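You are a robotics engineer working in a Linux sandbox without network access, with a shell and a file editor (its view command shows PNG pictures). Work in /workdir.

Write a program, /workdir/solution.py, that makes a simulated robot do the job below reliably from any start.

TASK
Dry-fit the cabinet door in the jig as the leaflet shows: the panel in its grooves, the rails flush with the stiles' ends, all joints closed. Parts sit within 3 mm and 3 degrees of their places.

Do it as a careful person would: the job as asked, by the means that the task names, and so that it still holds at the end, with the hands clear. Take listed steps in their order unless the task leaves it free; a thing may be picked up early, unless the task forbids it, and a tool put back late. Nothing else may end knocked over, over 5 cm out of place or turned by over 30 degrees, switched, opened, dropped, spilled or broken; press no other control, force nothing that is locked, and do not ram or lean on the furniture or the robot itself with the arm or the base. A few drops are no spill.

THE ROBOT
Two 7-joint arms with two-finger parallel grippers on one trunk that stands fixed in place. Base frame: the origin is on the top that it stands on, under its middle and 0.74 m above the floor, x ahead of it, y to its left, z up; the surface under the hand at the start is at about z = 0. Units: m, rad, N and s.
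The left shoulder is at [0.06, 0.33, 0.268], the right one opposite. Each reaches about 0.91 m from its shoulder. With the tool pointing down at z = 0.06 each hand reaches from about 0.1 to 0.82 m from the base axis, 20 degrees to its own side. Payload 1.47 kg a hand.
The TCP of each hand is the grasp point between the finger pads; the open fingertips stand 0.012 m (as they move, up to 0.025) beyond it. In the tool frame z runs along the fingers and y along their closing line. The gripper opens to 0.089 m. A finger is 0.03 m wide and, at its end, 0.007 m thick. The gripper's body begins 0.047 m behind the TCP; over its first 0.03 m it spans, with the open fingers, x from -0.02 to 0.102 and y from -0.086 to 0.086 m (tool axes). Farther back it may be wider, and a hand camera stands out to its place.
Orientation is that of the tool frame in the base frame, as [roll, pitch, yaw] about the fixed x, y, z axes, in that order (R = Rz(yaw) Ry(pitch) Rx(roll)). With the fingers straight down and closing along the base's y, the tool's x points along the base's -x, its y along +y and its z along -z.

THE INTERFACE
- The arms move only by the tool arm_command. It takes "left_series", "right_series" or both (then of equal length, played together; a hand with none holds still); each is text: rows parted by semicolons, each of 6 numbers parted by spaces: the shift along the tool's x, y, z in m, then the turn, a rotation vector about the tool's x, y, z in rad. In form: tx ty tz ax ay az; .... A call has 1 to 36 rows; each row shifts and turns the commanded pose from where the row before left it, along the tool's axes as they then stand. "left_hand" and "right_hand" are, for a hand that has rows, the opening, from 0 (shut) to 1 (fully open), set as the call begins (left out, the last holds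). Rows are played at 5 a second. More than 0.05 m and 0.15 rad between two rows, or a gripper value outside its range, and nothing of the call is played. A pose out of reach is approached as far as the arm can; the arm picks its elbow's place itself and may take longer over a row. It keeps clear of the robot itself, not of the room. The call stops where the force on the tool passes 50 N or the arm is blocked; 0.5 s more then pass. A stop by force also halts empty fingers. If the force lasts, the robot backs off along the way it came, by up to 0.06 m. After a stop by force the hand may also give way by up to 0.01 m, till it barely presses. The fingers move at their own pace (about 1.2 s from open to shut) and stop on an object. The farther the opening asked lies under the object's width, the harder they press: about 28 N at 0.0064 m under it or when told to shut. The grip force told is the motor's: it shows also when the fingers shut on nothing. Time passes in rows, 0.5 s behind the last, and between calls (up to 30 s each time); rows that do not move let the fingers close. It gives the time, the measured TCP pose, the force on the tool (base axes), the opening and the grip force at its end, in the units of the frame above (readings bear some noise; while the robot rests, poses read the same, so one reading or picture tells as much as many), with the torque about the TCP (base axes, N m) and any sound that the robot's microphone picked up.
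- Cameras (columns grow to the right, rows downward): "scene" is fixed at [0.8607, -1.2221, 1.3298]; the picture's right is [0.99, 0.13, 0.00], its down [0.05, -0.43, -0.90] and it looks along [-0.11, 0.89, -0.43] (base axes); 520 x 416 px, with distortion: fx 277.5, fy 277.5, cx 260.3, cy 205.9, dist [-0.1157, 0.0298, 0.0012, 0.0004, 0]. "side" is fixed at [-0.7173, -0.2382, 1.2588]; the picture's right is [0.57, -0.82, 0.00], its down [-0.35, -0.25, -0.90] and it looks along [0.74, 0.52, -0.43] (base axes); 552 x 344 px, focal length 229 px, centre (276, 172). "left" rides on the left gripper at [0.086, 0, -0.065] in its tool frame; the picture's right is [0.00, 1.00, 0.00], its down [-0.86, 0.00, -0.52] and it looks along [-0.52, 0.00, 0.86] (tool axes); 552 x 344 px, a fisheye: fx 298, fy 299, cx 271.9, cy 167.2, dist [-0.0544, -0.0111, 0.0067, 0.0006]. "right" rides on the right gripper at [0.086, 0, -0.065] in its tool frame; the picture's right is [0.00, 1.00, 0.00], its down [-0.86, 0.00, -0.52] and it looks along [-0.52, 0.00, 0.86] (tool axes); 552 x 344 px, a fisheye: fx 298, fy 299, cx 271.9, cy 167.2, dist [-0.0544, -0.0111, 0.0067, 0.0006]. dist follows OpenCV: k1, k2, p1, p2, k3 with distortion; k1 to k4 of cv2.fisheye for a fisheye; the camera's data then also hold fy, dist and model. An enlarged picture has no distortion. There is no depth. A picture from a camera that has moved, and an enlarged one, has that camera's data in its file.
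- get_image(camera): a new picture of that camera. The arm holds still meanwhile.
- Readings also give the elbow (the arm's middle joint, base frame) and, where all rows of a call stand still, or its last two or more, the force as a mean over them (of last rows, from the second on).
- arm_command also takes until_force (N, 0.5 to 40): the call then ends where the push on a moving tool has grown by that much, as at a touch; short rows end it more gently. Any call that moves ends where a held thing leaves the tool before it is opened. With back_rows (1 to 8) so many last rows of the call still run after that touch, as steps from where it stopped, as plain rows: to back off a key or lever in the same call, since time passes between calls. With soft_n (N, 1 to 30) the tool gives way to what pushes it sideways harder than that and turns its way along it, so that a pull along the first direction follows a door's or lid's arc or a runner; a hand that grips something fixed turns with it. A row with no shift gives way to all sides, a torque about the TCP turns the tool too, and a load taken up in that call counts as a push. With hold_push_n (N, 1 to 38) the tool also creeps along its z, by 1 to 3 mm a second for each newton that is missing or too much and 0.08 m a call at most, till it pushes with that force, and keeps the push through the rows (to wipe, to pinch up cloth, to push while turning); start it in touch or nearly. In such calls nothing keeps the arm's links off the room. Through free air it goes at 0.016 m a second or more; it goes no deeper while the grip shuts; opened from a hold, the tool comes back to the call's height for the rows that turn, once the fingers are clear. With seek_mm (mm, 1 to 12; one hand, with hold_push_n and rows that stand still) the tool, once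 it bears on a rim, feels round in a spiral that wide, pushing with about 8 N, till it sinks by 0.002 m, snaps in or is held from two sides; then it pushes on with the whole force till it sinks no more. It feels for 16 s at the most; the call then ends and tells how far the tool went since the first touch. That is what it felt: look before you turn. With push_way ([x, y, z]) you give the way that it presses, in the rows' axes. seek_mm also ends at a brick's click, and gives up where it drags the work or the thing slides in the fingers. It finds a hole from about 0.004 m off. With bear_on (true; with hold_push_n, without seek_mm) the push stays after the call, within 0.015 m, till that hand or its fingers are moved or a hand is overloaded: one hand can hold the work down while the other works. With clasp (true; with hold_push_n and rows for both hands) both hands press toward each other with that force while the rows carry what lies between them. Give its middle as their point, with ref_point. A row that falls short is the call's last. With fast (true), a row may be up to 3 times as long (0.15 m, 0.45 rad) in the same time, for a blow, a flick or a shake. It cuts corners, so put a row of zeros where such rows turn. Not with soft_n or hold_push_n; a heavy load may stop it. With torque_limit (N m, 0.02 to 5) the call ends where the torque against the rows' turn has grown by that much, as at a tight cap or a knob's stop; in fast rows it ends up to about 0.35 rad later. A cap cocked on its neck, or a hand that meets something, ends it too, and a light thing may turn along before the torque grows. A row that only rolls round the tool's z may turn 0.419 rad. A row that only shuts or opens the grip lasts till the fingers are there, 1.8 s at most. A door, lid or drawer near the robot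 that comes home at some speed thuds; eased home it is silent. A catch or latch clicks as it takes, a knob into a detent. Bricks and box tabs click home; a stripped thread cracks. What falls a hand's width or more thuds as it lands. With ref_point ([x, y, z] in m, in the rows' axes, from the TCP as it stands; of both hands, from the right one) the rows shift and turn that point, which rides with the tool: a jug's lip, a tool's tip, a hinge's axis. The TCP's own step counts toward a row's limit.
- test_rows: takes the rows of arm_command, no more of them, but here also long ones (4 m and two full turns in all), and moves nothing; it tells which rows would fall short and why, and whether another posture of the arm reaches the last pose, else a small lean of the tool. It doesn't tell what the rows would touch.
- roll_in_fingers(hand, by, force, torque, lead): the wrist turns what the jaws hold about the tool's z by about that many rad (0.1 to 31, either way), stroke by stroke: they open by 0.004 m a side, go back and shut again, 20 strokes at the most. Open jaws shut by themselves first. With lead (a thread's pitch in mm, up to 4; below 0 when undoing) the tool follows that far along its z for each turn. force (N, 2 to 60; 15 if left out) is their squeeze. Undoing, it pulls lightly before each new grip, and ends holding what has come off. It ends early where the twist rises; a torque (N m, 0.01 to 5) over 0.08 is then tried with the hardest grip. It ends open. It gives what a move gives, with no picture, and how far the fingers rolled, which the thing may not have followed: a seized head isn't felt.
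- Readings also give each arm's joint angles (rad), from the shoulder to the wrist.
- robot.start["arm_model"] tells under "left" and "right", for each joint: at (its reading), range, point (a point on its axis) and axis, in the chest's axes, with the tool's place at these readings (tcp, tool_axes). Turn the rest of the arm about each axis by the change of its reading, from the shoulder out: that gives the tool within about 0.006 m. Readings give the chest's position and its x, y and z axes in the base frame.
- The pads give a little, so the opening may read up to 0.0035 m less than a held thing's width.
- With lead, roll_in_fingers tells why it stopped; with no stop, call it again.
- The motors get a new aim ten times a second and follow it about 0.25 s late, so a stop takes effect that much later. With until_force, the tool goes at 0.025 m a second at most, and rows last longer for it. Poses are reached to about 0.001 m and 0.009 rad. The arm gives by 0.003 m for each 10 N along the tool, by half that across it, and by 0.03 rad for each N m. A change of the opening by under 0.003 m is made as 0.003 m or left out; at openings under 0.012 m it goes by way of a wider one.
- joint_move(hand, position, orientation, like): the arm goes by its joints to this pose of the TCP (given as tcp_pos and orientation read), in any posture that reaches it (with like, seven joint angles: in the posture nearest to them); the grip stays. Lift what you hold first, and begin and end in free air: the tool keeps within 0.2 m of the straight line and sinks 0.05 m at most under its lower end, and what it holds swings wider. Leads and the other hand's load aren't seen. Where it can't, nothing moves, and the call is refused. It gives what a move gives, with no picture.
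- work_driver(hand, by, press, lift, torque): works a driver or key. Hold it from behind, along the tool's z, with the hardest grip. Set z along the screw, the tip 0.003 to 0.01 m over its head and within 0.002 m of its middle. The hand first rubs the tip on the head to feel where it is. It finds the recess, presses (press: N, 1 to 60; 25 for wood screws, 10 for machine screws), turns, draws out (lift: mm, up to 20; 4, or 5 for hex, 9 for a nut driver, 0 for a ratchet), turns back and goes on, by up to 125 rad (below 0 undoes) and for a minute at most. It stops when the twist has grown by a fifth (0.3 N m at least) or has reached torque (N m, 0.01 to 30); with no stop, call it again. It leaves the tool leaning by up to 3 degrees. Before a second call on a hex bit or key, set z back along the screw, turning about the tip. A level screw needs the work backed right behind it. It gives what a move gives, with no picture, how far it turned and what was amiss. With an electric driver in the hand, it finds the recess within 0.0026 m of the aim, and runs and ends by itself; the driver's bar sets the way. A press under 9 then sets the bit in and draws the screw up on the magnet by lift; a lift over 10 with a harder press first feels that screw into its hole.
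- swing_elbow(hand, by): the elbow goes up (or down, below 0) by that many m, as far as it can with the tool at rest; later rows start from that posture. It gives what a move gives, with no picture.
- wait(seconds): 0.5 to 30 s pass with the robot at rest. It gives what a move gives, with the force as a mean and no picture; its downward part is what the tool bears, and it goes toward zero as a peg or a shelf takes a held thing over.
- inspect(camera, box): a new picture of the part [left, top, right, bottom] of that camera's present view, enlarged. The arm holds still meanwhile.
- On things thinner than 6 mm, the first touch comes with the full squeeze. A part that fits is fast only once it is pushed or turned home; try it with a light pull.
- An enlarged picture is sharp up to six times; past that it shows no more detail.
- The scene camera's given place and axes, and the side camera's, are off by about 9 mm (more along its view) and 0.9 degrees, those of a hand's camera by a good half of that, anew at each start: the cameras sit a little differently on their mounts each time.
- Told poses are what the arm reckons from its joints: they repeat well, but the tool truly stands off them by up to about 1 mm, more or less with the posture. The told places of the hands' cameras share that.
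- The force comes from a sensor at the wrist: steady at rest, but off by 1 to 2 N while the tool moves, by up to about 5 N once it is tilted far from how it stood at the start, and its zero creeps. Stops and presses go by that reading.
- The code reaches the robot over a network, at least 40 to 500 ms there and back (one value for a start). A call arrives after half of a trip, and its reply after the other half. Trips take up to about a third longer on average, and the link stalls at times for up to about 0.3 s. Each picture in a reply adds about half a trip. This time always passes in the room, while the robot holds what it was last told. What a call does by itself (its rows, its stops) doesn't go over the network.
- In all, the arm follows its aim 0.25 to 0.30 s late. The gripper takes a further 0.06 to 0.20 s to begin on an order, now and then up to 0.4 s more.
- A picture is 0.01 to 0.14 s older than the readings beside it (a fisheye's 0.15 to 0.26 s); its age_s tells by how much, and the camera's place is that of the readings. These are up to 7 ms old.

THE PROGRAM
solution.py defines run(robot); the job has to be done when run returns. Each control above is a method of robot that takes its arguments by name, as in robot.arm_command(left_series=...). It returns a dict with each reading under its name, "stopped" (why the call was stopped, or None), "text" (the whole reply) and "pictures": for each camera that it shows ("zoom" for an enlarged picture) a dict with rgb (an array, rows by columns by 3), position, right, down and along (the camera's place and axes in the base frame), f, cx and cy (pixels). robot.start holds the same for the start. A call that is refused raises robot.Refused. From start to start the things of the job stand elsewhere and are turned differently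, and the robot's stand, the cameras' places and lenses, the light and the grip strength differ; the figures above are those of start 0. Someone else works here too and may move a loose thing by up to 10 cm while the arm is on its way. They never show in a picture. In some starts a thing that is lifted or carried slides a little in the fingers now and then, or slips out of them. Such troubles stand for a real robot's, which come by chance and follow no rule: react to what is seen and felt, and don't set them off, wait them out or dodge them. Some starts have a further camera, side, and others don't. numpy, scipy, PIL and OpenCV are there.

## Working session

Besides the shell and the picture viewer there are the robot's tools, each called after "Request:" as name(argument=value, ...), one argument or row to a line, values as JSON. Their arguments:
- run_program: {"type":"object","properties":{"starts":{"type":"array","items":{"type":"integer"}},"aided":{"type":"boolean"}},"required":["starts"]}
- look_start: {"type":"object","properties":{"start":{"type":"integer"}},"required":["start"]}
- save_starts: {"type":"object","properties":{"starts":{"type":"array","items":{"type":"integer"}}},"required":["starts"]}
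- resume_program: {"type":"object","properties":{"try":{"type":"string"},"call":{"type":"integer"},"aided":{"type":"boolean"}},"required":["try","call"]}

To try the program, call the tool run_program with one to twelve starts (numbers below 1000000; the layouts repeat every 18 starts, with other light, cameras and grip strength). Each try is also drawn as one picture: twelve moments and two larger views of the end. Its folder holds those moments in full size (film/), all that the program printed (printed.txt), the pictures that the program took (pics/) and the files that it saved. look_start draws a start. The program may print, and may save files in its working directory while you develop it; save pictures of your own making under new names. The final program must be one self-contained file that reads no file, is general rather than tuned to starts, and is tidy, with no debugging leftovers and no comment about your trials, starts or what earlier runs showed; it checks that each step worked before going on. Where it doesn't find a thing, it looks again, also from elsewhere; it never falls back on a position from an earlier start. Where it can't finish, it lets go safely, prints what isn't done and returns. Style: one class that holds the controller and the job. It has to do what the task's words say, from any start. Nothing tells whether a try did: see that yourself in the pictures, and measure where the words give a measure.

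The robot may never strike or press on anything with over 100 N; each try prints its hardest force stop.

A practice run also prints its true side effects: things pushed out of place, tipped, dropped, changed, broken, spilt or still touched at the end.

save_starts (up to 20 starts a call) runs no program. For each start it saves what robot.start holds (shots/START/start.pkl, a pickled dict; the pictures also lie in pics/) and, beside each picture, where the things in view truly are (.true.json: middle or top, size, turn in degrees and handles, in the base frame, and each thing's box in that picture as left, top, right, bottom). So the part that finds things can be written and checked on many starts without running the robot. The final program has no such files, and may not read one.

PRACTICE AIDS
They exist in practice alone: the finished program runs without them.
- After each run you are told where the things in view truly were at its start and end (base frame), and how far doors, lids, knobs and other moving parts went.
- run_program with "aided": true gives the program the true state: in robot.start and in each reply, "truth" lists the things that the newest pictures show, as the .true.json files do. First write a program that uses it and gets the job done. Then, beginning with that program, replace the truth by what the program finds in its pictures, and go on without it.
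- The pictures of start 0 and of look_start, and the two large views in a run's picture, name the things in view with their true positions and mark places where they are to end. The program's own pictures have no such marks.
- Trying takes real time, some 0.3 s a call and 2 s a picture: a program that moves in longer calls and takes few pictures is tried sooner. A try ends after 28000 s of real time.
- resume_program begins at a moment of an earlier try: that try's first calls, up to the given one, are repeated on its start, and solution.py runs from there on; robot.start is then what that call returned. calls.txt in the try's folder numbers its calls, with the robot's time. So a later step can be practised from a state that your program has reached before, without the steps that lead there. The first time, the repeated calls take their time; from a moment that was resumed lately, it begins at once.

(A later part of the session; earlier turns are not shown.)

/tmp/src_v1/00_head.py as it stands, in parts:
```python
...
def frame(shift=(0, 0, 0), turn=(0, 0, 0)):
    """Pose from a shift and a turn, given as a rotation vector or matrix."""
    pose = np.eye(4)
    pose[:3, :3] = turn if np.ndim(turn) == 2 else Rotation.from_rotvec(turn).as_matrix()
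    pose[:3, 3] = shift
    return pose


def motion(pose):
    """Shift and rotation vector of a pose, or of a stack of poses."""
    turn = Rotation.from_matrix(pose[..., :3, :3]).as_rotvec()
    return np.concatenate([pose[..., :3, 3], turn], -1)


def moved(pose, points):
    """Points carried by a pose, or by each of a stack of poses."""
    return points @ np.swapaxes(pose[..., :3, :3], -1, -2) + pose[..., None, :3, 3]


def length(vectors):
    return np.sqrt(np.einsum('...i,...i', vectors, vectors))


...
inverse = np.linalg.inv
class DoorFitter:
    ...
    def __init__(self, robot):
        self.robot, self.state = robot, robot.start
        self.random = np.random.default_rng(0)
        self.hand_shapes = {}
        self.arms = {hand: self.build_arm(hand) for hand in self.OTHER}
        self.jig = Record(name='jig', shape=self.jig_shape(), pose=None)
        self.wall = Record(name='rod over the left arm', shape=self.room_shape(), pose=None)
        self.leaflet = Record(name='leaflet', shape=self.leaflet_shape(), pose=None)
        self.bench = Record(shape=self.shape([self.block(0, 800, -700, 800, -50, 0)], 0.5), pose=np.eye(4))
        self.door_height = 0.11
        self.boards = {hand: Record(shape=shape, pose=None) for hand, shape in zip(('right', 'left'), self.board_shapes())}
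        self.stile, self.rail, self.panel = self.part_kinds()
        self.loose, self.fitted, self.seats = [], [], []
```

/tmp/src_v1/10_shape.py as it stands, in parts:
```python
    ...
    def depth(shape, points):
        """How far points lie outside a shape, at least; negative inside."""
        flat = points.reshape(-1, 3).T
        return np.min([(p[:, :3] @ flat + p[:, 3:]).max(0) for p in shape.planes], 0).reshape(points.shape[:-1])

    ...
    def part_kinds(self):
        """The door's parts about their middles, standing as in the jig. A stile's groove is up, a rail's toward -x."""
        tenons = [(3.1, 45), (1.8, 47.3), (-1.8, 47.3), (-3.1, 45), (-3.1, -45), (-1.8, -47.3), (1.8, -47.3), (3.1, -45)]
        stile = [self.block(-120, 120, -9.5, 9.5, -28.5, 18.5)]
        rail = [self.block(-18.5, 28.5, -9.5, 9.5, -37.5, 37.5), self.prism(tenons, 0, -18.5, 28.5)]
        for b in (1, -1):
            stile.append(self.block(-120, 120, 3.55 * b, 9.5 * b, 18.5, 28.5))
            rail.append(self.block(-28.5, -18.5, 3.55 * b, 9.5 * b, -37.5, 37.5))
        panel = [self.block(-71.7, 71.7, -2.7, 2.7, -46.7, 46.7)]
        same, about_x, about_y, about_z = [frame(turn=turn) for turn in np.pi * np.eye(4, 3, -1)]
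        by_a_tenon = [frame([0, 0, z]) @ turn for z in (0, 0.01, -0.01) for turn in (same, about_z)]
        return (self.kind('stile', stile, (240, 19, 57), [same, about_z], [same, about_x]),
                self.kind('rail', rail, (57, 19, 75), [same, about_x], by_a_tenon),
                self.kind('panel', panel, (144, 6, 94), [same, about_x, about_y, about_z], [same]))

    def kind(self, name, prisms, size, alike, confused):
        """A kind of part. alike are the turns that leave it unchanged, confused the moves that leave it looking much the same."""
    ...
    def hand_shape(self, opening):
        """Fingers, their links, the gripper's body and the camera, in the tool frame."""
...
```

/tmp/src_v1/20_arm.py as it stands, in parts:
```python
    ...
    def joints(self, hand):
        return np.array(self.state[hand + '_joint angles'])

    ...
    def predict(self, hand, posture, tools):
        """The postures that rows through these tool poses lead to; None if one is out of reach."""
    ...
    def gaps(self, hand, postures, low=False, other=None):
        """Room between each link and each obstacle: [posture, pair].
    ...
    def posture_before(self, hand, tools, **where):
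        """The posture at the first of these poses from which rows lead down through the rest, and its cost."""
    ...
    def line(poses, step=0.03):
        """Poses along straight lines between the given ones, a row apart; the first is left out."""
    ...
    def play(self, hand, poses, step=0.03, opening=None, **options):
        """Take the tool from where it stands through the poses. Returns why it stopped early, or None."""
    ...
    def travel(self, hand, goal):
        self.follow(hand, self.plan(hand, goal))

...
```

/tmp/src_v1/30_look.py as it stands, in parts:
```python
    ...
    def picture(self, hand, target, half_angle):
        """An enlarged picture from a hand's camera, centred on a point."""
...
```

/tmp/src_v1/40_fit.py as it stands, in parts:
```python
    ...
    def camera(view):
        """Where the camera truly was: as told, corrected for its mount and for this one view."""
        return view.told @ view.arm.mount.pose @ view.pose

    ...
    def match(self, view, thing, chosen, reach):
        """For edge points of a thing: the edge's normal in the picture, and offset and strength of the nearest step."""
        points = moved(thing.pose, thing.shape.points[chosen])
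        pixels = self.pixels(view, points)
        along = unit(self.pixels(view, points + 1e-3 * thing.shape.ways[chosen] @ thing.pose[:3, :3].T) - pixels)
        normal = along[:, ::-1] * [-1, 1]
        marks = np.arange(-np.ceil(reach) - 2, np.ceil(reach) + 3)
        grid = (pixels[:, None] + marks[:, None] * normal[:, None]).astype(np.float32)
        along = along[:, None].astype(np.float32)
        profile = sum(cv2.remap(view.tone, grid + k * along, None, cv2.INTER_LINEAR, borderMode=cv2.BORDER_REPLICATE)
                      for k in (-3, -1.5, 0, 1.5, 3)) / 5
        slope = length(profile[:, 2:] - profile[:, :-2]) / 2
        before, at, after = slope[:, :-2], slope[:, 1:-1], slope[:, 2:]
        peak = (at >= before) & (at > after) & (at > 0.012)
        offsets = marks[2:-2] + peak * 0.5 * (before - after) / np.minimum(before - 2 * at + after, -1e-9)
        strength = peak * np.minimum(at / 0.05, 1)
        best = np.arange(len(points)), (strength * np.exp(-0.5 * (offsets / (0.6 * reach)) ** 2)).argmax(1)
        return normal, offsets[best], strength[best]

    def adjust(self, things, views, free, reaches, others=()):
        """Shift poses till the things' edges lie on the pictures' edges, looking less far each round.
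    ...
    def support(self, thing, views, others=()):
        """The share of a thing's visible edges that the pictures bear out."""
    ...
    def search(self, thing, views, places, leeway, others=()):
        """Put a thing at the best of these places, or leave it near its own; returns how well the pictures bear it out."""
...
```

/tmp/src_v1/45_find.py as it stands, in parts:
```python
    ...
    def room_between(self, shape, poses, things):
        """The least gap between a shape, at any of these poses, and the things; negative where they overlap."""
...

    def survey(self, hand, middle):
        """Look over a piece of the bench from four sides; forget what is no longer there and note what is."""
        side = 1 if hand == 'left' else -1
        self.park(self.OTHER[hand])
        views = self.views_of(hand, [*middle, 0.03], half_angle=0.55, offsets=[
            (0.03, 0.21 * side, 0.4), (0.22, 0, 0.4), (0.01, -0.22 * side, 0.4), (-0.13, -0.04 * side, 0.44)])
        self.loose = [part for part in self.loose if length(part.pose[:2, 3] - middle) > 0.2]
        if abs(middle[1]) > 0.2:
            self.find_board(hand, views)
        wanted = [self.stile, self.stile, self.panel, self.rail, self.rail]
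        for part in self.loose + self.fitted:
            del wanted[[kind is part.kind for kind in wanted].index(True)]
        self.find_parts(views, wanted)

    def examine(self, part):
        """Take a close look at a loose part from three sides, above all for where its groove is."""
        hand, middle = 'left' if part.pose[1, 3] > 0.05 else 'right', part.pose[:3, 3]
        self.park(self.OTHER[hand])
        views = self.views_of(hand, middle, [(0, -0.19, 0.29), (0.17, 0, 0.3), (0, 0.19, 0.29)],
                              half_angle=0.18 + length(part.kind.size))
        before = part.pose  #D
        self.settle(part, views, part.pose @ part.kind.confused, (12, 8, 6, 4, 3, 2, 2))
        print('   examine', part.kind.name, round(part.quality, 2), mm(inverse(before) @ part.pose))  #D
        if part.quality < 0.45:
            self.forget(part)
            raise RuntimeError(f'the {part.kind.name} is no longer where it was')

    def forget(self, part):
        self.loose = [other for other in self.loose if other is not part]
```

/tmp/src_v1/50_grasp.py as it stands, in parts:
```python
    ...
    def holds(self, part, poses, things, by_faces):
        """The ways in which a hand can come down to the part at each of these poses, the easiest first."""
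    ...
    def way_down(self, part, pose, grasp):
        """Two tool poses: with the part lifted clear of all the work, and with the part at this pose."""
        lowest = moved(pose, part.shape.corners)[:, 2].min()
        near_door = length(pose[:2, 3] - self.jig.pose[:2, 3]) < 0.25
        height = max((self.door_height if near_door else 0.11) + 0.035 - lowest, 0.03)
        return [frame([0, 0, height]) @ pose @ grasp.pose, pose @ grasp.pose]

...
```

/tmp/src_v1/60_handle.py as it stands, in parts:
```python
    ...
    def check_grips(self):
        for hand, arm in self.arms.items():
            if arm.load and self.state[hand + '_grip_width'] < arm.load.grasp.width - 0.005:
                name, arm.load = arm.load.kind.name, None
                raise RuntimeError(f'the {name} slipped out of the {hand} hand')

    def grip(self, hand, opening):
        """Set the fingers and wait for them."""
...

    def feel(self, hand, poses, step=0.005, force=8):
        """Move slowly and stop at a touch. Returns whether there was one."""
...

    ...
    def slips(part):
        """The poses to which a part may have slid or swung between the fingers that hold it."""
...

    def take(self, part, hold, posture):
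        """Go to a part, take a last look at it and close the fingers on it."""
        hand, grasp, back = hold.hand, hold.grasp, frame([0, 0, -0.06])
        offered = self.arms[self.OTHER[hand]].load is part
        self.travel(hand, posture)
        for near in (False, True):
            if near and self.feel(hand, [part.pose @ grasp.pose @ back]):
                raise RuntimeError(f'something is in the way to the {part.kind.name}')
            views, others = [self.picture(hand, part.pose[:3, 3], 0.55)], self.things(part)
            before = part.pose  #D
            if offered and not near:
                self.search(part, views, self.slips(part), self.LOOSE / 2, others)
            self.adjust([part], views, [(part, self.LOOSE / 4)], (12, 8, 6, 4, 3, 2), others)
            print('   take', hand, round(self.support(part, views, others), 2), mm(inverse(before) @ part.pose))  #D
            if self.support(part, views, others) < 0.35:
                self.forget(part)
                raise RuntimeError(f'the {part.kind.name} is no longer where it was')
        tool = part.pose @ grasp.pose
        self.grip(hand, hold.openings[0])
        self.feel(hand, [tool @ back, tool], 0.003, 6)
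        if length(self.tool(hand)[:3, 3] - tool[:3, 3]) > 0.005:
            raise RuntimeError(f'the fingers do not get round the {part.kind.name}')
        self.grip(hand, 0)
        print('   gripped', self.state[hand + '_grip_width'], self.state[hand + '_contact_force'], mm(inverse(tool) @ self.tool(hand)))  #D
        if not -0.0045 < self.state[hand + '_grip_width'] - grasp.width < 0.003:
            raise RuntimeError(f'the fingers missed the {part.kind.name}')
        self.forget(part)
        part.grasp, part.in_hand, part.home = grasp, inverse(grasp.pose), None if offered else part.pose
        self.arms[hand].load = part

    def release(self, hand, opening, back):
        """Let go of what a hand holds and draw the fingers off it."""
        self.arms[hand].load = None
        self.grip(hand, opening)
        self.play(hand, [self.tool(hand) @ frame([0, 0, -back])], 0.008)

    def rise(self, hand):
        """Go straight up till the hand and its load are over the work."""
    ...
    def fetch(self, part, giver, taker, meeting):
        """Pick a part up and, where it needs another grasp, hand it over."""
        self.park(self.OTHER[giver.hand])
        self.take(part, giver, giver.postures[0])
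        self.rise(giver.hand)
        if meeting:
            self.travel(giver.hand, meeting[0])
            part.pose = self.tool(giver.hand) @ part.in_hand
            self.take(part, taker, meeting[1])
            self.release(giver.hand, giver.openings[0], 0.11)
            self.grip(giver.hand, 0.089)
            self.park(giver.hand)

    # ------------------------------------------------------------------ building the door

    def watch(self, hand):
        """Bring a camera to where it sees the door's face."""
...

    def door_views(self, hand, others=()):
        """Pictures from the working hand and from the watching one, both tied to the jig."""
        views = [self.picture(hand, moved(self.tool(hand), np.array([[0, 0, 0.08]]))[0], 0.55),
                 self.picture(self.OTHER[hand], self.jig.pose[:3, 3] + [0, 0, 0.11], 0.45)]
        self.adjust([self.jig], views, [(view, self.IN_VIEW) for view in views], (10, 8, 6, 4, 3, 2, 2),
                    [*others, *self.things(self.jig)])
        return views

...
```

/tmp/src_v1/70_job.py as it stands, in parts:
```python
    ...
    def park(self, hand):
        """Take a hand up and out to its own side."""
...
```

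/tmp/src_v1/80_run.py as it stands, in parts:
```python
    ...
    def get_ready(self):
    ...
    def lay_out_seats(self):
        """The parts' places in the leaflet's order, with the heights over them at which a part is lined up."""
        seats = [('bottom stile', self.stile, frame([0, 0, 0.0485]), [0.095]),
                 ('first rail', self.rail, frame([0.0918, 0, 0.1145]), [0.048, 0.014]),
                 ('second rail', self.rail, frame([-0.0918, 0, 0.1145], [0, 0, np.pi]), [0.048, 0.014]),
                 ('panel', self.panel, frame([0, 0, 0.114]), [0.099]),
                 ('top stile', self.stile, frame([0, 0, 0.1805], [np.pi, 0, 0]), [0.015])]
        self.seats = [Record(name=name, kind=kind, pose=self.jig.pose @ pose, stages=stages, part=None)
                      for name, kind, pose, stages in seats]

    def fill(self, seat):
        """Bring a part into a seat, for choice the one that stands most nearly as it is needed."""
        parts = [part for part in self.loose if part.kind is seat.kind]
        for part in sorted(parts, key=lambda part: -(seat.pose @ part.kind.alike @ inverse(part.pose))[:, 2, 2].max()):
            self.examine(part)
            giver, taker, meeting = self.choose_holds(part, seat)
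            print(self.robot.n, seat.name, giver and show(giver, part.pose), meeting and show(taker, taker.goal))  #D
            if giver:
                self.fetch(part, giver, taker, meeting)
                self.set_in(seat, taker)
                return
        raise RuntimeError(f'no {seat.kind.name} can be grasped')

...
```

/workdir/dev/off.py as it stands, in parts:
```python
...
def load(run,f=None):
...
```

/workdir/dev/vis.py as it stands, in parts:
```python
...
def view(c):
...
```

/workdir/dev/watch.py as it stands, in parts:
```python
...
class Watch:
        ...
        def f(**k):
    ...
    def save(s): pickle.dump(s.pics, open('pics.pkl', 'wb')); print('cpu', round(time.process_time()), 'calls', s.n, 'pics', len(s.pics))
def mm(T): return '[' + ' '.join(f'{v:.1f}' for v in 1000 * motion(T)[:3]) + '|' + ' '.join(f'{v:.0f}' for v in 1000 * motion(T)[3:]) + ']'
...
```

```bash
cd /workdir && python3 - <<'E'
def edit(p,*pairs):
    s=open(p).read()
    for a,b in pairs:
        assert s.count(a)==1,(p,a,s.count(a)); s=s.replace(a,b)
    open(p,'w').write(s)
def between(p,a,b,new):
    s=open(p).read(); i=s.index(a); j=s.index(b,i) if b else len(s); open(p,'w').write(s[:i]+new+s[j:])
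open('dev/ed.py','w').write('''def edit(p,*pairs):
    s=open(p).read()
    for a,b in pairs:
        assert s.count(a)==1,(p,a,s.count(a)); s=s.replace(a,b)
    open(p,'w').write(s)
def between(p,a,b,new):
    s=open(p).read(); i=s.index(a); j=s.index(b,i) if b else len(s); open(p,'w').write(s[:i]+new+s[j:])
''')
edit('src/10_shape.py',("9.5, -37.5, 37.5)","9.5, -38, 38)"),("9.5 * b, -37.5, 37.5)","9.5 * b, -38, 38)"),("(57, 19, 75)","(57, 19, 76)"))
edit('src/40_fit.py',
('''        """For edge points of a thing: the edge's normal in the picture, and offset and strength of the nearest step."""
''','''        """For edge points of a thing: the edge's normal in the picture, and offset and strength of the nearest step.

        Reach and offset count in units of a pixel or, from close by, of the width of an eased edge.
        """
'''),
('''        marks = np.arange(-np.ceil(reach) - 2''','''        slack = np.hypot(0.9, 4e-4 * view.focal / length(points - self.camera(view)[:3, 3]).mean())
        reach = reach * slack
        marks = np.arange(-np.ceil(reach) - 2'''),
("return normal, offsets[best], strength[best]","return normal / slack, offsets[best] / slack, strength[best]"))

between('src/60_handle.py',"    def take(","    def release",'''    def sight(self, hand, part):
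        """Correct a part's pose by what the hand that is to take it sees."""
        views, others = [self.picture(hand, part.pose[:3, 3], 0.55)], self.things(part)
        before = part.pose  #D
        if self.arms[self.OTHER[hand]].load is part:
            self.search(part, views, self.slips(part), self.LOOSE / 2, others)
        else:
            self.adjust([part], views, [(part, self.LOOSE / 4)], (8, 6, 4, 3, 2, 2), others)
        print('   sight', hand, round(self.support(part, views, others), 2), mm(inverse(before) @ part.pose))  #D
        if self.support(part, views, others) < 0.45:
            raise RuntimeError(f'the {part.kind.name} is no longer where it was')

    def take(self, part, hold, posture):
        """Go to a part, looking at it on the way, and close the fingers on it."""
        hand, grasp, back = hold.hand, hold.grasp, frame([0, 0, -0.06])
        self.travel(hand, posture)
        came = [self.tool(hand)]
        try:
            self.sight(hand, part)
            if self.feel(hand, [part.pose @ grasp.pose @ back]):
                raise RuntimeError(f'something is in the way to the {part.kind.name}')
            came.append(self.tool(hand))
            self.sight(hand, part)
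            tool = part.pose @ grasp.pose
            self.grip(hand, hold.openings[0])
            self.feel(hand, [tool @ back, tool], 0.003, 6)
            if length(self.tool(hand)[:3, 3] - tool[:3, 3]) > 0.005:
                raise RuntimeError(f'the fingers do not get round the {part.kind.name}')
            self.grip(hand, 0)
            print('   gripped', self.state[hand + '_grip_width'], self.state[hand + '_contact_force'], mm(inverse(tool) @ self.tool(hand)))  #D
            if not -0.0045 < self.state[hand + '_grip_width'] - grasp.width < 0.003:
                self.grip(hand, hold.openings[0])
                raise RuntimeError(f'the fingers missed the {part.kind.name}')
        except RuntimeError:
            self.feel(hand, came[::-1], force=20)
            raise
        finally:
            self.forget(part)
        part.grasp, part.in_hand, self.arms[hand].load = grasp, inverse(grasp.pose), part

''')
edit('src/60_handle.py',("        self.take(part, giver, giver.postures[0])\n","        self.take(part, giver, giver.postures[0])\n        part.home = part.pose\n"),
("                name, arm.load = arm.load.kind.name, None\n","                name, arm.load, self.last_seen = arm.load.kind.name, None, self.tool(hand)[:2, 3]\n"),
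('''    # ------------------------------------------------------------------ building''','''    def open_places(self, part):
        """Shifts that bring a part over a free piece of the bench, the roomiest and nearest first."""
        spots = self.places(np.arange(0.31, 0.6, 0.02), np.arange(-0.44, 0.53, 0.02), [0])[:, :2, 3]
        taken = np.vstack([moved(thing.pose, thing.shape.points)[:, :2] for thing in self.things(part)])
        shifts, outline = spots - part.pose[:2, 3], moved(part.pose, part.shape.filling)[:, :2]
        room = np.array([cdist(outline + shift, taken).min() for shift in shifts])
        order = np.argsort(0.15 * length(shifts) - np.minimum(room, 0.06))
        return np.c_[shifts, 0 * room][order[room[order] > 0.028]]

    def put_down(self, hand):
        """Set a held part down where it came from, or else on a free piece of the bench."""
        part = self.arms[hand].load
        part.pose, grasp = self.tool(hand) @ part.in_hand, Record(pose=inverse(part.in_hand), width=part.grasp.width)
        sink = [0, 0, -moved(part.pose, part.shape.corners)[:, 2].min()]
        for pose in [part.home] + [frame(shift + sink) @ part.pose for shift in self.open_places(part)[:200:4]]:
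            crowding, opening = self.crowding(grasp, pose, [self.bench, *self.things()])
            posture, cost = self.posture_before(hand, self.way_down(part, pose, grasp))
            if crowding + cost < np.inf:
                self.travel(hand, posture)
                self.feel(hand, [frame([0, 0, -0.01]) @ pose @ grasp.pose], 0.003, 5)
                self.last_seen = pose[:2, 3]
                self.release(hand, opening, 0.05)
                return self.rise(hand)
        raise RuntimeError(f'there is no place to put the {part.kind.name} down')

    def drag(self, part):
        """Draw a lying part that no hand can grasp into the open, under the closed fingertips."""
        things, up = self.things(part), part.pose[:3, 1] * np.sign(part.pose[2, 1])
        middle, high = part.pose[:3, 3], frame([0, 0, 0.15])
        flat = frame([*middle[:2], part.kind.size[1] / 2], np.cross(up, [0, 0, 1])) @ frame(turn=part.pose[:3, :3])
        shifts = [shift for shift in self.open_places(part) if 0.03 < length(shift) < 0.25 and self.room_between(
            part.shape, [frame(k * shift + [0, 0, 0.004]) @ part.pose for k in np.linspace(0.2, 1, 9)], things) > -0.002]
        for shift in shifts[:36:3]:
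            if not self.holds(part, [frame(shift) @ flat], [self.bench, *things], False):
                continue
            options = []
            for lean, bearing, roll in itertools.product((0.1, 0.4, 0.7), np.arange(8) * np.pi / 4, np.arange(4) * np.pi / 2):
                turn = frame(turn=[0, 0, bearing]) @ frame(turn=[0, np.pi + lean, 0]) @ frame(turn=[0, 0, roll])
                tool = frame(middle + up * part.kind.size[1] / 2) @ turn @ frame(np.sign(turn[2, :3].round(3)) * [0.015, 0.007, 0.025])
                way = [high @ tool, tool, frame(shift) @ tool, high @ frame(shift) @ tool]
                if self.room_between(self.hand_shape(0), self.line(way), things) > 0.006:
                    options += [(*self.posture_before(hand, way, other=self.arms[self.OTHER[hand]].rest), lean, hand, way)
                                for hand in self.arms]
            posture, _, _, hand, way = min(options, key=lambda option: option[1] + 10 * option[2], default=[None] * 5)
            if posture is None:
                continue
            print('   drag', hand, shift, way[1][:3, 2], way[1][:3, 0])  #D
            self.park(self.OTHER[hand])
            self.travel(hand, posture)
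            self.sight(hand, part)
            self.forget(part)
            self.grip(hand, 0)
            self.feel(hand, [frame([0, 0, -0.012]) @ way[1]], 0.003, 4)
            if self.tool(hand)[2, 3] < way[1][2, 3] + 0.008:
                self.play(hand, [frame(shift) @ self.tool(hand)], 0.004, hold_push_n=4, push_way=(-way[1][2, :3]).tolist())
            print('   dragged', self.state['stopped'], self.state[hand + '_contact_force'], self.tool(hand)[:3, 3] - way[2][:3, 3])  #D
            self.rise(hand)
            self.grip(hand, 0.089)
            return True
        return False

    # ------------------------------------------------------------------ building'''))

between('src/60_handle.py',"    def door_views",None,'''    def door_views(self, working=None):
        """Pictures from both hands, tied to the jig. A working hand looks down past its fingers."""
        views = [self.picture(hand, (self.tool(hand) @ frame([0, 0, 0.08]))[:3, 3], 0.55) if hand == working
                 else self.picture(hand, self.jig.pose[:3, 3] + [0, 0, 0.11], 0.45)
                 for hand in sorted(self.arms, key=lambda hand: hand != working)]
        self.adjust([self.jig], views, [(view, self.IN_VIEW) for view in views], (10, 8, 6, 4, 3, 2, 2),
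                    self.things(self.jig) + [arm.load for arm in self.arms.values() if arm.load])
        return views

    def gauge(self, hand):
        """Measure where the held part is, against the jig and in the fingers."""
        part = self.arms[hand].load
        part.pose = self.tool(hand) @ part.in_hand
        views = self.door_views(hand)
        tool = self.camera(views[0]) @ inverse(views[0].told @ views[0].arm.mount.pose) @ self.tool(hand)
        part.pose = tool @ part.in_hand
        quality = self.search(part, views, self.slips(part), self.IN_GRIP, self.things())
        print('   gauge', round(quality, 2), [round(float(self.support(self.jig, [v], [part, *self.fitted])), 2) for v in views], 'slip', mm(inverse(tool @ part.in_hand) @ part.pose), end=' ')  #D
        if quality < 0.4:
            raise RuntimeError(f'the {part.kind.name} is not to be seen in the hand')
        part.in_hand = inverse(tool) @ part.pose

    def line_up(self, hand, goal):
        """Move the held part till the pictures show it at the goal. Returns the tool's pose for that."""
        part = self.arms[hand].load
        for _ in range(5):
            self.gauge(hand)
            print('off', mm(inverse(goal) @ part.pose))  #D
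            miss = length(moved(goal - part.pose, part.shape.corners)).max()
            aim = goal @ inverse(part.pose) @ self.tool(hand)
            way = [frame([0, 0, max(part.pose[2, 3] - goal[2, 3], 0)]) @ aim, aim]
            postures = self.predict(hand, self.joints(hand), self.line([self.tool(hand), *way]))
            if postures is None or self.gaps(hand, postures, low=True).min() < 0.004:
                break
            if self.feel(hand, way, 0.003, 6):
                self.play(hand, [frame([0, 0, 0.008]) @ self.tool(hand)], 0.003)
            elif miss < 0.003:
                return aim
        raise RuntimeError(f'the {part.kind.name} does not come into line')

    def lower(self, hand, seat, goal):
        """Lower the held part till it sits in its seat; where it lands on an edge, try beside that."""
        for x, y in ((0, 0), (0, 0), (0, 1), (0, -1), (1, 0), (-1, 0), (0, 2), (0, -2)):
            beside = frame(self.jig.pose[:3, :2] @ [x, y] * 0.0012) @ goal
            for height in seat.stages:
                tool = frame([0, 0, -height]) @ self.line_up(hand, frame([0, 0, height]) @ beside)
            self.feel(hand, [frame([0, 0, height]) @ tool, frame([0, 0, -0.005]) @ tool], 0.0015, 8)
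            print('   lower', x, y, mm(inverse(tool) @ self.tool(hand)), self.state[hand + '_contact_force'], self.state[hand + '_torque'], bool(self.state['stopped']))  #D
            short = self.tool(hand)[2, 3] - tool[2, 3]
            if short > 0.0015:
                self.gauge(hand)
                short = moved(self.arms[hand].load.pose - goal, seat.kind.shape.corners)[:, 2].max() - 0.001
                print('short', round(short * 1000, 1))  #D
            if short <= 0.0015:
                return
            self.feel(hand, [frame([0, 0, 0.006]) @ self.tool(hand)], 0.003, 15)
        raise RuntimeError(f'the {seat.name} does not go in')

    def set_in(self, seat, hold):
        """Carry the held part over its seat, line it up under the other hand's eye, lower it and let go."""
        hand, part = hold.hand, self.arms[hold.hand].load
        self.travel(hand, hold.postures[-1])
        self.watch(self.OTHER[hand])
        self.lower(hand, seat, hold.goal)
        seat.part, part.pose = part, seat.pose
        self.note_door()
        self.release(hand, hold.openings[-1], 0.045)
        self.rise(hand)
        self.grip(hand, 0.089)
        if self.misfits(self.door_views(hand), [seat]):
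            self.check_door()

    def note_door(self):
        self.fitted = [seat.part for seat in self.seats if seat.part]
        self.door_height = max([0.11] + [moved(part.pose, part.shape.corners)[:, 2].max() for part in self.fitted])

    def misfits(self, views, seats):
        """Those of the seats whose part the pictures do not show in its place. Closed joints show no edge."""
        misfits = []
        for seat in seats:
            shape, others = Record(**vars(seat.kind.shape)), self.things(seat.part)
            for other in others:
                free = self.depth(other.shape, moved(inverse(other.pose) @ seat.pose, shape.points)) > 0.0008
                shape.points, shape.ways = shape.points[free], shape.ways[free]
            seen = Record(shape=shape, pose=seat.pose)
            self.adjust([seen], views, [(seen, self.IN_GRIP / 3)], (6, 5, 4, 3, 2, 2), others)
            off = motion(inverse(self.jig.pose) @ seen.pose @ inverse(seat.pose) @ frame(seat.pose[:3, 3], self.jig.pose[:3, :3]))
            print('   check', seat.name, round(self.support(seen, views, others), 2), np.round(1000 * off, 1))  #D
            if self.support(seen, views, others) < 0.35 or max(abs(off[0]), off[2]) > 0.0025 or abs(off[4]) > 0.04:
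                misfits.append(seat)
        return misfits

    def check_door(self):
        """Look at the door from both sides. A part that is off its seat has to be found and fitted anew."""
        for hand in self.arms:
            self.park(hand)
        for hand in self.arms:
            self.watch(hand)
        for seat in self.misfits(self.door_views(), [seat for seat in self.seats if seat.part]):
            seat.part, self.last_seen = None, seat.pose[:2, 3]
        self.note_door()
''')
edit('src/45_find.py',("        self.loose = [other for other in self.loose if other is not part]\n","        self.loose, self.last_seen = [other for other in self.loose if other is not part], part.pose[:2, 3]\n"),
("    def survey(self, hand, middle):","    def survey(self, middle):"),
("        side = 1 if hand == 'left' else -1\n","        hand, side = ('left', 1) if middle[1] > 0.1 else ('right', -1)\n"),
('''    def examine(''','''    def find_missing_parts(self):
        """Look for parts that are not accounted for: where one was last seen, then all over the bench."""
        places = [(0.49, 0.37), (0.5, -0.25), (0.5, 0.05), (0.36, 0.3), (0.36, -0.3), (0.56, 0.46), (0.56, -0.4), (0.36, 0)]
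        if self.last_seen is not None:
            places.insert(0, np.clip(self.last_seen, (0.36, -0.4), (0.56, 0.46)))
            places.sort(key=lambda place: length(place - self.last_seen))
        for place in places:
            if len(self.loose + self.fitted) < len(self.seats):
                self.survey(place)

    def examine('''))
edit('src/00_head.py',("        self.door_height = 0.11\n","        self.door_height, self.last_seen = 0.11, None\n"))
edit('src/80_run.py',("0.0918, 0, 0.1145]), [","0.0918, 0, 0.115]), ["),("0.0918, 0, 0.1145], [0","0.0918, 0, 0.115], [0"),("0.1805","0.1815"))
between('src/80_run.py',"        raise RuntimeError(f'no {seat.kind.name}",None,'''        if not any(self.drag(part) for part in parts if abs(part.pose[2, 1]) > 0.8):
            self.loose = []
            raise RuntimeError(f'no {seat.kind.name} can be grasped')

    def clear_hands(self):
        """After a setback: both hands up, empty and open."""
        hands = sorted(self.arms, key=lambda hand: self.arms[hand].load is not None)
        for hand in hands:
            self.rise(hand)
            if self.arms[hand].load:
                self.put_down(hand)
            self.grip(hand, 0.089)
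            self.park(hand)

    def assemble(self):
        """Fill the seats in their order, and take stock again after each setback."""
        setbacks, upset = 0, False
        for _ in range(25):
            try:
                if upset:
                    self.clear_hands()
                if self.fitted and upset or len(self.fitted) == len(self.seats):
                    self.check_door()
                upset, empty = False, [seat for seat in self.seats if not seat.part]
                if not empty:
                    return
                self.find_missing_parts()
                self.fill(empty[0])
            except RuntimeError as trouble:
                print(self.robot.n, end=' ')  #D
                print(f'Setback: {trouble}.')
                setbacks, upset = setbacks + 1, True
                if setbacks > 4:  #D
                    raise  #D
                if setbacks > 10:
                    raise

    def run(self):
        try:
            self.get_ready()
            self.lay_out_seats()
            self.assemble()
        except (RuntimeError, self.robot.Refused) as trouble:
            print(f'Giving up: {trouble}.')
        try:
            self.clear_hands()
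        except (RuntimeError, self.robot.Refused) as trouble:
            print(f'The hands are not clear: {trouble}.')
        missing = [seat.name for seat in self.seats if not seat.part] if self.seats else ['the whole door']
        print(f'Not fitted: {", ".join(missing)}.' if missing else 'The door is dry-fitted.')
''')
E
cat > dev/main.py <<'E'
import builtins, io, traceback
LOG = io.StringIO()
def print(*a, **k): builtins.print(*a, file=LOG, **k)
def run(robot):
    w = Watch(robot); f = DoorFitter(w)
    try: f.run()
    except Exception: print('!!', traceback.format_exc().replace('\n', '\n!! '))
    w.save(); open('log.txt', 'w').write(LOG.getvalue())
    pickle.dump(dict(jig=f.jig.pose, leaf=f.leaflet.pose, wall=f.wall.pose, boards={h: b.pose for h, b in f.boards.items()}, mounts={h: a.mount.pose for h, a in f.arms.items()}, parts=[(p.kind.name, p.pose) for p in f.loose], fitted=[(p.kind.name, p.pose) for p in f.fitted]), open('scene.pkl', 'wb'))
    for l in LOG.getvalue().split('\n'):
        if any(k in l for k in ('!!', 'Setback', 'Giving', 'fitted', 'cpu', 'drag', 'clear')): builtins.print(l[:170])
E
dev/build
```

```text
(no output)
```

Request:
run_program(
  starts=[0,14,2,5],
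  aided=true,
)

```text
start 0: the program ran to its end; ended at 189 s after 96 calls; force stops 0; side effects: none; picture: runs/023_start0/film.png
truly, at the start (base frame, m): door jig middle [0.466, 0.02, 0.055], turned -102.0 degrees; grooved stile middle [0.539, -0.248, 0.038], turned -179.0 degrees; tenoned rail middle [0.585, 0.444, 0.047], turned 179.0 degrees; tenoned rail middle [0.362, 0.337, 0.015], turned -174.0 degrees; thin door panel middle [0.43, 0.389, 0.056], turned 86.0 degrees; grooved stile middle [0.518, -0.283, 0.038], turned -180.0 degrees; leaflet middle [0.197, 0.043, 0.133], turned 80.0 degrees; rail board middle [0.475, 0.386, 0.012], turned 86.0 degrees; stile board middle [0.518, -0.248, 0.011], turned 90.0 degrees
truly, at the end (base frame, m): door jig middle [0.466, 0.02, 0.055], turned -102.0 degrees; grooved stile middle [0.539, -0.248, 0.038], turned -179.0 degrees; tenoned rail middle [0.585, 0.444, 0.047], turned 179.0 degrees; tenoned rail middle [0.362, 0.337, 0.015], turned -174.0 degrees; thin door panel middle [0.43, 0.389, 0.056], turned 86.0 degrees; grooved stile middle [0.518, -0.283, 0.038], turned -180.0 degrees; rail board middle [0.475, 0.386, 0.012], turned 86.0 degrees; stile board middle [0.518, -0.248, 0.011], turned 90.0 degrees
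Giving up: the leaflet is in the way of the left arm.
Not fitted: the whole door.
cpu 37 calls 96 pics 9

start 14: the program ran to its end; ended at 2107 s after 883 calls; force stops 0; side effects: none; picture: runs/023_start14/film.png
truly, at the start (base frame, m): door jig middle [0.455, 0.03, 0.055], turned 117.0 degrees; grooved stile middle [0.518, -0.375, 0.033], turned 19.0 degrees; tenoned rail middle [0.373, 0.409, 0.047], turned -56.0 degrees; tenoned rail middle [0.475, 0.237, 0.015], turned 140.0 degrees; thin door panel middle [0.445, 0.36, 0.056], turned 90.0 degrees; grooved stile middle [0.524, -0.279, 0.038], turned 173.0 degrees; leaflet middle [0.186, -0.047, 0.133], turned 86.0 degrees
truly, at the end (base frame, m): door jig middle [0.454, 0.03, 0.055], turned 117.0 degrees; grooved stile middle [0.454, 0.029, 0.049], turned 117.0 degrees; tenoned rail middle [0.373, 0.409, 0.047], turned -56.0 degrees; tenoned rail middle [0.475, 0.237, 0.015], turned 140.0 degrees; thin door panel middle [0.445, 0.36, 0.056], turned 90.0 degrees; grooved stile middle [0.524, -0.279, 0.038], turned 173.0 degrees; rail board middle [0.49, 0.36, 0.012], turned 90.0 degrees; stile board middle [0.528, -0.244, 0.011], turned 83.0 degrees
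431 Setback: the stile is no longer where it was.
492 Setback: the fingers missed the stile.
531 Setback: the fingers missed the stile.
692 Setback: the fingers missed the stile.
879 Setback: the fingers missed the stile.
Giving up: the fingers missed the stile.
Not fitted: bottom stile, first rail, second rail, panel, top stile.
cpu 128 calls 883 pics 142

start 2: the program ran to its end; ended at 6285 s after 2604 calls; force stops 0; side effects: none; picture: runs/023_start2/film.png
truly, at the start (base frame, m): door jig middle [0.502, 0.016, 0.055], turned 163.0 degrees; grooved stile middle [0.525, -0.197, 0.034], turned -41.0 degrees; tenoned rail middle [0.35, 0.405, 0.047], turned -109.0 degrees; tenoned rail middle [0.451, 0.393, 0.051], turned -70.0 degrees; thin door panel middle [0.417, 0.403, 0.056], turned 110.0 degrees; grooved stile middle [0.461, -0.32, 0.038], turned 156.0 degrees; leaflet middle [0.184, -0.006, 0.133], turned 93.0 degrees
truly, at the end (base frame, m): door jig middle [0.502, 0.019, 0.055], turned 162.0 degrees; grooved stile middle [0.496, 0.0, 0.06], turned -18.0 degrees; tenoned rail middle [0.35, 0.405, 0.047], turned -109.0 degrees; tenoned rail middle [0.451, 0.393, 0.051], turned -70.0 degrees; thin door panel middle [0.417, 0.403, 0.056], turned 110.0 degrees; grooved stile middle [0.547, 0.137, 0.029], turned -18.0 degrees; rail board middle [0.463, 0.42, 0.012], turned 110.0 degrees; stile board middle [0.475, -0.288, 0.011], turned 66.0 degrees
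1288 Setback: the stile slipped out of the left hand.
1836 Setback: the stile slipped out of the right hand.
   drag left [0.0232 0.1173 0.    ] [-0.0998  0.     -0.995 ] [ 0. -1. -0.]
   dragged None [-0.1, 1.0, 0.9] [ 0.0009 -0.0006 -0.025 ]
2382 Setback: the stile slipped out of the left hand.
2585 Setback: the bottom stile does not go in.
2592 Setback: the stile slipped out of the left hand.
Giving up: the stile slipped out of the left hand.
Not fitted: bottom stile, first rail, second rail, panel, top stile.
cpu 340 calls 2604 pics 472

start 5: the program ran to its end; ended at 71 s after 31 calls; force stops 0; side effects: none; picture: runs/023_start5/film.png
truly, at the start (base frame, m): door jig middle [0.45, 0.02, 0.055], turned 25.0 degrees; grooved stile middle [0.435, -0.205, 0.01], turned 14.0 degrees; tenoned rail middle [0.611, 0.449, 0.047], turned 74.0 degrees; tenoned rail middle [0.586, 0.337, 0.047], turned 83.0 degrees; thin door panel middle [0.421, 0.341, 0.056], turned 114.0 degrees; grooved stile middle [0.511, -0.339, 0.038], turned -161.0 degrees; leaflet middle [0.174, 0.041, 0.133], turned 89.0 degrees; rail board middle [0.462, 0.359, 0.012], turned 114.0 degrees
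truly, at the end (base frame, m): door jig middle [0.45, 0.02, 0.055], turned 25.0 degrees; grooved stile middle [0.435, -0.205, 0.01], turned 14.0 degrees; tenoned rail middle [0.611, 0.449, 0.047], turned 74.0 degrees; tenoned rail middle [0.586, 0.337, 0.047], turned 83.0 degrees; thin door panel middle [0.421, 0.341, 0.056], turned 114.0 degrees; grooved stile middle [0.511, -0.339, 0.038], turned -161.0 degrees; leaflet middle [0.174, 0.041, 0.133], turned 89.0 degrees; stile board middle [0.5, -0.306, 0.011], turned 109.0 degrees; rail board middle [0.462, 0.359, 0.012], turned 114.0 degrees
Giving up: the leaflet is in the way of the left arm.
The hands are not clear: the left arm has no free way.
Not fitted: the whole door.
cpu 26 calls 31 pics 9
```

```bash
cd /workdir; head -5 runs/023_start0/log.txt runs/023_start5/log.txt; grep -v "find " runs/023_start14/log.txt | head -32; echo; grep -v "find " runs/023_start2/log.txt | head -40
```

```text
==> runs/023_start0/log.txt <==
shift 0.08
Giving up: the leaflet is in the way of the left arm.
Not fitted: the whole door.
cpu 37 calls 96 pics 9

==> runs/023_start5/log.txt <==
shift 0.09
Giving up: the leaflet is in the way of the left arm.
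The hands are not clear: the left arm has no free way.
Not fitted: the whole door.
cpu 26 calls 31 pics 9
shift 0.0
141 0.012825921222214088 None
   examine stile 0.85 [-1.2 0.5 0.1|4 -0 -1]
171 bottom stile r w19 o[45, 45] t[ 0  0 10] lean4 c2 None
   sight right 0.91 [0.2 0.5 -0.0|14 -6 0]
   sight right 0.9 [0.1 -0.3 0.1|-18 -3 1]
   gripped 0.0187 [0.6, -0.5, 0.4] [0.6 0.0 0.7|-1 -4 4]
   gauge 0.84 [0.86, 0.8] slip [-1.6 -0.1 1.6|-2 11 -3] off [-1.1 -0.0 31.9|2 12 -3]
   gauge 0.83 [0.89, 0.79] slip [0.3 -0.1 -0.3|-1 -2 -2] off [0.5 -0.5 -0.5|-3 -5 3]
   lower 0 0 [-0.4 0.2 0.4|1 -7 -1] [-0.9, -0.5, 0.0] [-0.08, 0.02, -0.08] True
   check bottom stile 0.88 [-0.8 -0.3 48.4  0.4 -2.6  0. ]
   check bottom stile 0.89 [-0.1 -0.1 48.3  0.1 -2.3  0.2]
   examine stile 0.5 [-2.2 0.7 0.9|52 15 7]
310 bottom stile r w19 o[45, 45] t[ 0  0 10] lean2 c2 None
   sight right 0.6 [-0.0 0.0 -0.9|25 -8 -7]
   sight right 0.55 [-0.0 -0.4 -0.7|-2 -7 -0]
   gripped 0.0192 [2.4, 0.7, -0.4] [-0.4 -1.2 0.6|7 1 -6]
   gauge 0.8 [0.88, 0.8] slip [-1.2 -0.3 -23.6|-2 -2 -2] off [-1.5 -0.0 5.7|2 -4 -5]
   gauge 0.81 [0.89, 0.8] slip [0.0 0.1 0.1|-2 0 -0] off [1.2 0.4 -0.1|-0 -4 -5]
   lower 0 0 [0.8 0.3 0.2|0 2 -5] [-0.6, -0.4, 0.3] [-0.18, 0.0, -0.05] True
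   check bottom stile 0.89 [ 0.8 -0.3 48.5  0.4 -2.7  0. ]
   check bottom stile 0.89 [ 0.7 -0.  48.3  0.1 -3.   0. ]
   examine stile 0.37 [-1.7 -5.8 0.3|-2982 4 3]
431 Setback: the stile is no longer where it was.
   examine stile 0.59 [-0.4 -0.3 3.6|-3130 3 14]
480 bottom stile r w19 o[45] t[  0   0 -21] lean2 c5 l w19 o[45] t[ 0  0 10] lean0 c3
   sight right 0.59 [-0.0 -0.4 -0.3|-4 2 -2]
   sight right 0.65 [-0.0 0.3 -0.4|4 7 2]
   gripped 0.0 [1.1, 0.7, 2.8] [0.2 0.4 -0.5|-5 1 0]
492 Setback: the fingers missed the stile.
   examine stile 0.49 [1.0 1.0 3.6|-30 11 -3]
519 bottom stile r w19 o[45] t[-40   0 -10] lean1 c5 l w19 o[45] t[ 0  0 10] lean0 c3

shift 0.04
0.7345405762625667 [ 0.0003  0.0011  0.     -0.     -0.      0.007 ]
180 0.020053154330106196 None
0.7336861386899325 [ 0.001   0.0004  0.     -0.     -0.      0.0098]
   examine stile 0.81 [0.4 -1.8 -0.3|-85 -1 1]
227 bottom stile r w19 o[45, 45] t[ 0  0 10] lean8 c2 None
   sight right 0.78 [0.1 -0.3 -0.4|3 -13 -1]
   sight right 0.87 [-0.1 0.3 0.3|10 3 -0]
   gripped 0.0188 [0.1, -0.7, 0.9] [0.2 -0.1 0.2|5 -0 4]
   gauge 0.81 [0.86, 0.73] slip [11.1 -0.3 1.5|-2 15 3] off [11.5 0.8 32.3|1 12 -3]
   gauge 0.83 [0.89, 0.74] slip [-10.1 -0.1 -0.8|-1 -1 2] off [-10.1 -0.2 -0.1|3 3 6]
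   gauge 0.83 [0.89, 0.75] slip [-0.3 0.0 0.3|-2 -1 2] off [0.2 0.0 0.2|-6 -1 -0]
   lower 0 0 [-1.1 -0.2 -0.4|6 -1 0] [0.0, -1.3, 0.2] [0.17, 0.2, 0.03] True
   check bottom stile 0.77 [-0.6 -0.2 47.8  0.2  2.8  0.4]
   check bottom stile 0.78 [ 0.7  0.2 47.7 -0.5  2.2 -0. ]
   examine stile 0.71 [-0.2 -0.3 0.5|-6 -5 1]
342 bottom stile r w19 o[45, 45] t[ 0  0 10] lean1 c2 None
   sight right 0.74 [0.1 0.6 -1.8|-10 -5 -1]
   sight right 0.72 [-0.0 0.4 -1.5|15 2 -1]
   gripped 0.0192 [-0.5, -1.5, 1.0] [0.0 0.1 0.4|-1 2 2]
   gauge 0.84 [0.87, 0.73] slip [-2.7 0.3 -4.7|2 -0 3] off [-3.5 0.2 26.5|-1 3 4]
   gauge 0.82 [0.9, 0.74] slip [-0.2 0.0 0.0|2 -1 2] off [0.4 -0.0 0.2|3 -5 -4]
   lower 0 0 [-0.1 -0.1 -0.2|2 2 2] [-0.1, -1.3, 1.3] [0.16, 0.28, 0.09] True
   check bottom stile 0.78 [ 0.1 -0.2 47.8  0.2  3.   0.3]
   check bottom stile 0.8 [ 0.2  0.2 47.6 -0.4  2.2 -0. ]
   examine stile 0.86 [-0.5 -0.5 0.1|-1 1 1]
455 bottom stile None None
   examine stile 0.84 [0.5 -0.6 -0.0|-3139 0 -3]
465 bottom stile l w19 o[45, 45] t[ 0  0 10] lean0 c2 None
   sight left 0.84 [-0.2 1.0 -0.3|12 7 -7]
   sight left 0.81 [-0.0 1.0 -0.6|32 7 -1]
   gripped 0.0188 [-0.9, -2.3, 0.8] [-0.0 2.1 0.6|-7 -1 1]
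   gauge 0.87 [0.86, 0.77] slip [1.1 0.1 1.9|1 -21 2] off [0.1 -0.0 32.2|2 -22 9]
   gauge 0.84 [0.87, 0.77] slip [0.2 0.1 -0.0|2 4 0] off [0.7 -0.3 0.1|2 3 1]
   lower 0 0 [-1.3 0.2 0.3|-1 11 -1] [-0.1, 0.7, 1.1] [-0.09, -0.23, 0.01] True
   check bottom stile 0.86 [ 0.9  0.2 49.2 -0.2  2.2  0. ]
   check bottom stile 0.76 [ 1.  -0.3 48.4  0.6  2.   0.2]
   examine stile 0.86 [-0.3 -0.6 -0.2|-12 -1 1]
567 bottom stile l w19 o[45, 45] t[ 0  0 10] lean0 c2 None
   sight left 0.84 [0.1 -1.0 -0.1|-5 -3 -7]
```

```bash
cd /workdir; grep -v "find " runs/023_start2/log.txt | grep -B4 -A5 "Setback" | cut -c1-150; grep gauge runs/023_start2/log.txt | awk '{print $6,$7,$8,$9}' | awk -F'[][ |]' '{if ($2*$2+$4*$4>25 || $6*$6>2500) printf "%s; ", $0}'; ls -la --time-style=full-iso runs/023_start*/log.txt; sed -n '1280,1290p;1828,1838p' runs/023_start2/calls.txt | tr '\n' ';'
```

```text
1270 bottom stile l w19 o[45, 45] t[ 0  0 10] lean0 c2 None
   sight left 0.84 [0.1 -1.3 -0.2|-9 -4 -7]
   sight left 0.84 [0.0 -0.8 -0.4|-42 -8 0]
   gripped 0.0192 [-0.2, -2.3, 1.3] [-1.0 2.2 0.1|-10 -4 4]
1288 Setback: the stile slipped out of the left hand.
   examine stile 0.88 [-0.6 -0.2 0.0|-12 0 1]
1326 bottom stile l w19 o[45, 45] t[ 0  0 10] lean0 c2 None
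   sight left 0.85 [-0.0 -1.0 -0.3|-5 3 -7]
   sight left 0.83 [0.0 -1.4 -0.3|-44 -13 -1]
   gripped 0.0192 [-0.4, -2.2, 1.0] [-0.3 1.9 0.6|-5 3 1]
--
1825 bottom stile r w19 o[45, 45] t[ 0  0 10] lean1 c2 None
   sight right 0.77 [0.0 1.1 -1.5|-16 -1 -1]
   sight right 0.76 [0.0 0.4 -1.5|12 -7 -1]
   gripped 0.0192 [-2.7, 0.5, 1.9] [-0.5 0.1 1.1|-1 2 3]
1836 Setback: the stile slipped out of the right hand.
   examine stile 0.87 [-0.1 -0.4 0.7|-7 -1 1]
1864 bottom stile r w19 o[45, 45] t[ 0  0 10] lean0 c2 None
   sight right 0.88 [-0.0 -0.8 -0.5|1 1 -0]
   sight right 0.86 [-0.0 -0.1 -0.4|-2 0 0]
   gripped 0.0188 [-2.9, -1.1, 1.9] [-0.1 0.6 1.0|-3 -3 7]
--
2364 bottom stile l w19 o[45, 45] t[ 0  0 10] lean0 c2 None
   sight left 0.84 [-0.0 -1.0 -0.3|-12 -1 -7]
   sight left 0.81 [0.0 -1.1 -0.5|-31 -10 -1]
   gripped 0.0192 [-1.1, -2.1, 1.8] [-0.2 2.0 0.7|-5 3 1]
2382 Setback: the stile slipped out of the left hand.
   examine stile 0.67 [0.1 0.3 -0.6|-9 -1 -2]
2417 bottom stile None None
   examine stile 0.86 [0.3 -0.4 -0.1|1 -3 1]
2427 bottom stile r w19 o[45] t[  0   0 -10] lean1 c2 l w19 o[45] t[ 0  0 25] lean0 c20
   sight right 0.81 [-0.2 -0.3 0.1|-3 -10 0]
--
   gauge 0.83 [0.63, 0.54] slip [0.0 0.2 -0.2|-2 1 -0] off [-1.3 5.5 -9.4|4 38 6]
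   gauge 0.81 [0.61, 0.52] slip [-0.1 -0.2 0.1|-1 1 2] off [0.1 -0.3 0.8|-4 -1 -4]
   lower 0 -2 [-2.4 2.0 -49.4|-2 2 -4] [-0.4, 0.8, 1.2] [-0.13, -0.06, -0.05] True
   gauge 0.81 [0.52, 0.57] slip [-0.9 -0.1 -0.9|-0 9 -0] short 49.3
2585 Setback: the bottom stile does not go in.
2592 Setback: the stile slipped out of the left hand.
Giving up: the stile slipped out of the left hand.
Not fitted: bottom stile, first rail, second rail, panel, top stile.
cpu 340 calls 2604 pics 472
[11.1 -0.3 1.5|-2 15; [-10.1 -0.1 -0.8|-1 -1; [-2.7 0.3 -4.7|2 -0; [-5.8 -0.3 -4.5|-2 -5; [1.2 0.2 -8.2|2 -10; [-2.2 -0.4 -8.4|-2 -6; [-4.6 -0.4 -12.0|0 4; [-1.9 -0.1 -9.4|0 -23; -rw-r--r-- 1 agent agent   116 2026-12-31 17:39:57.848209173 +0000 runs/023_start0/log.txt
-rw-r--r-- 1 agent agent  4779 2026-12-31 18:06:00.766262156 +0000 runs/023_start14/log.txt
-rw-r--r-- 1 agent agent 18287 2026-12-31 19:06:46.063419780 +0000 runs/023_start2/log.txt
-rw-r--r-- 1 agent agent   171 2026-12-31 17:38:28.028203597 +0000 runs/023_start5/log.txt
1280 3118.7 s wait;1281 3119.0 s inspect;1282 3122.8 s arm_command;1283 3124.0 s wait;1284 3124.3 s inspect;1285 3126.3 s arm_command;1286 3131.9 s arm_command;1287 3133.5 s arm_command;1288 3136.9 s arm_command;1289 3139.3 s arm_command;1290 3141.5 s arm_command;1828 4446.4 s wait;1829 4446.7 s inspect;1830 4450.3 s arm_command;1831 4451.6 s wait;1832 4451.8 s inspect;1833 4453.6 s arm_command;1834 4459.0 s arm_command;1835 4460.8 s arm_command;1836 4466.5 s arm_command;1837 4467.5 s arm_command;1838 4469.7 s arm_command;
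```

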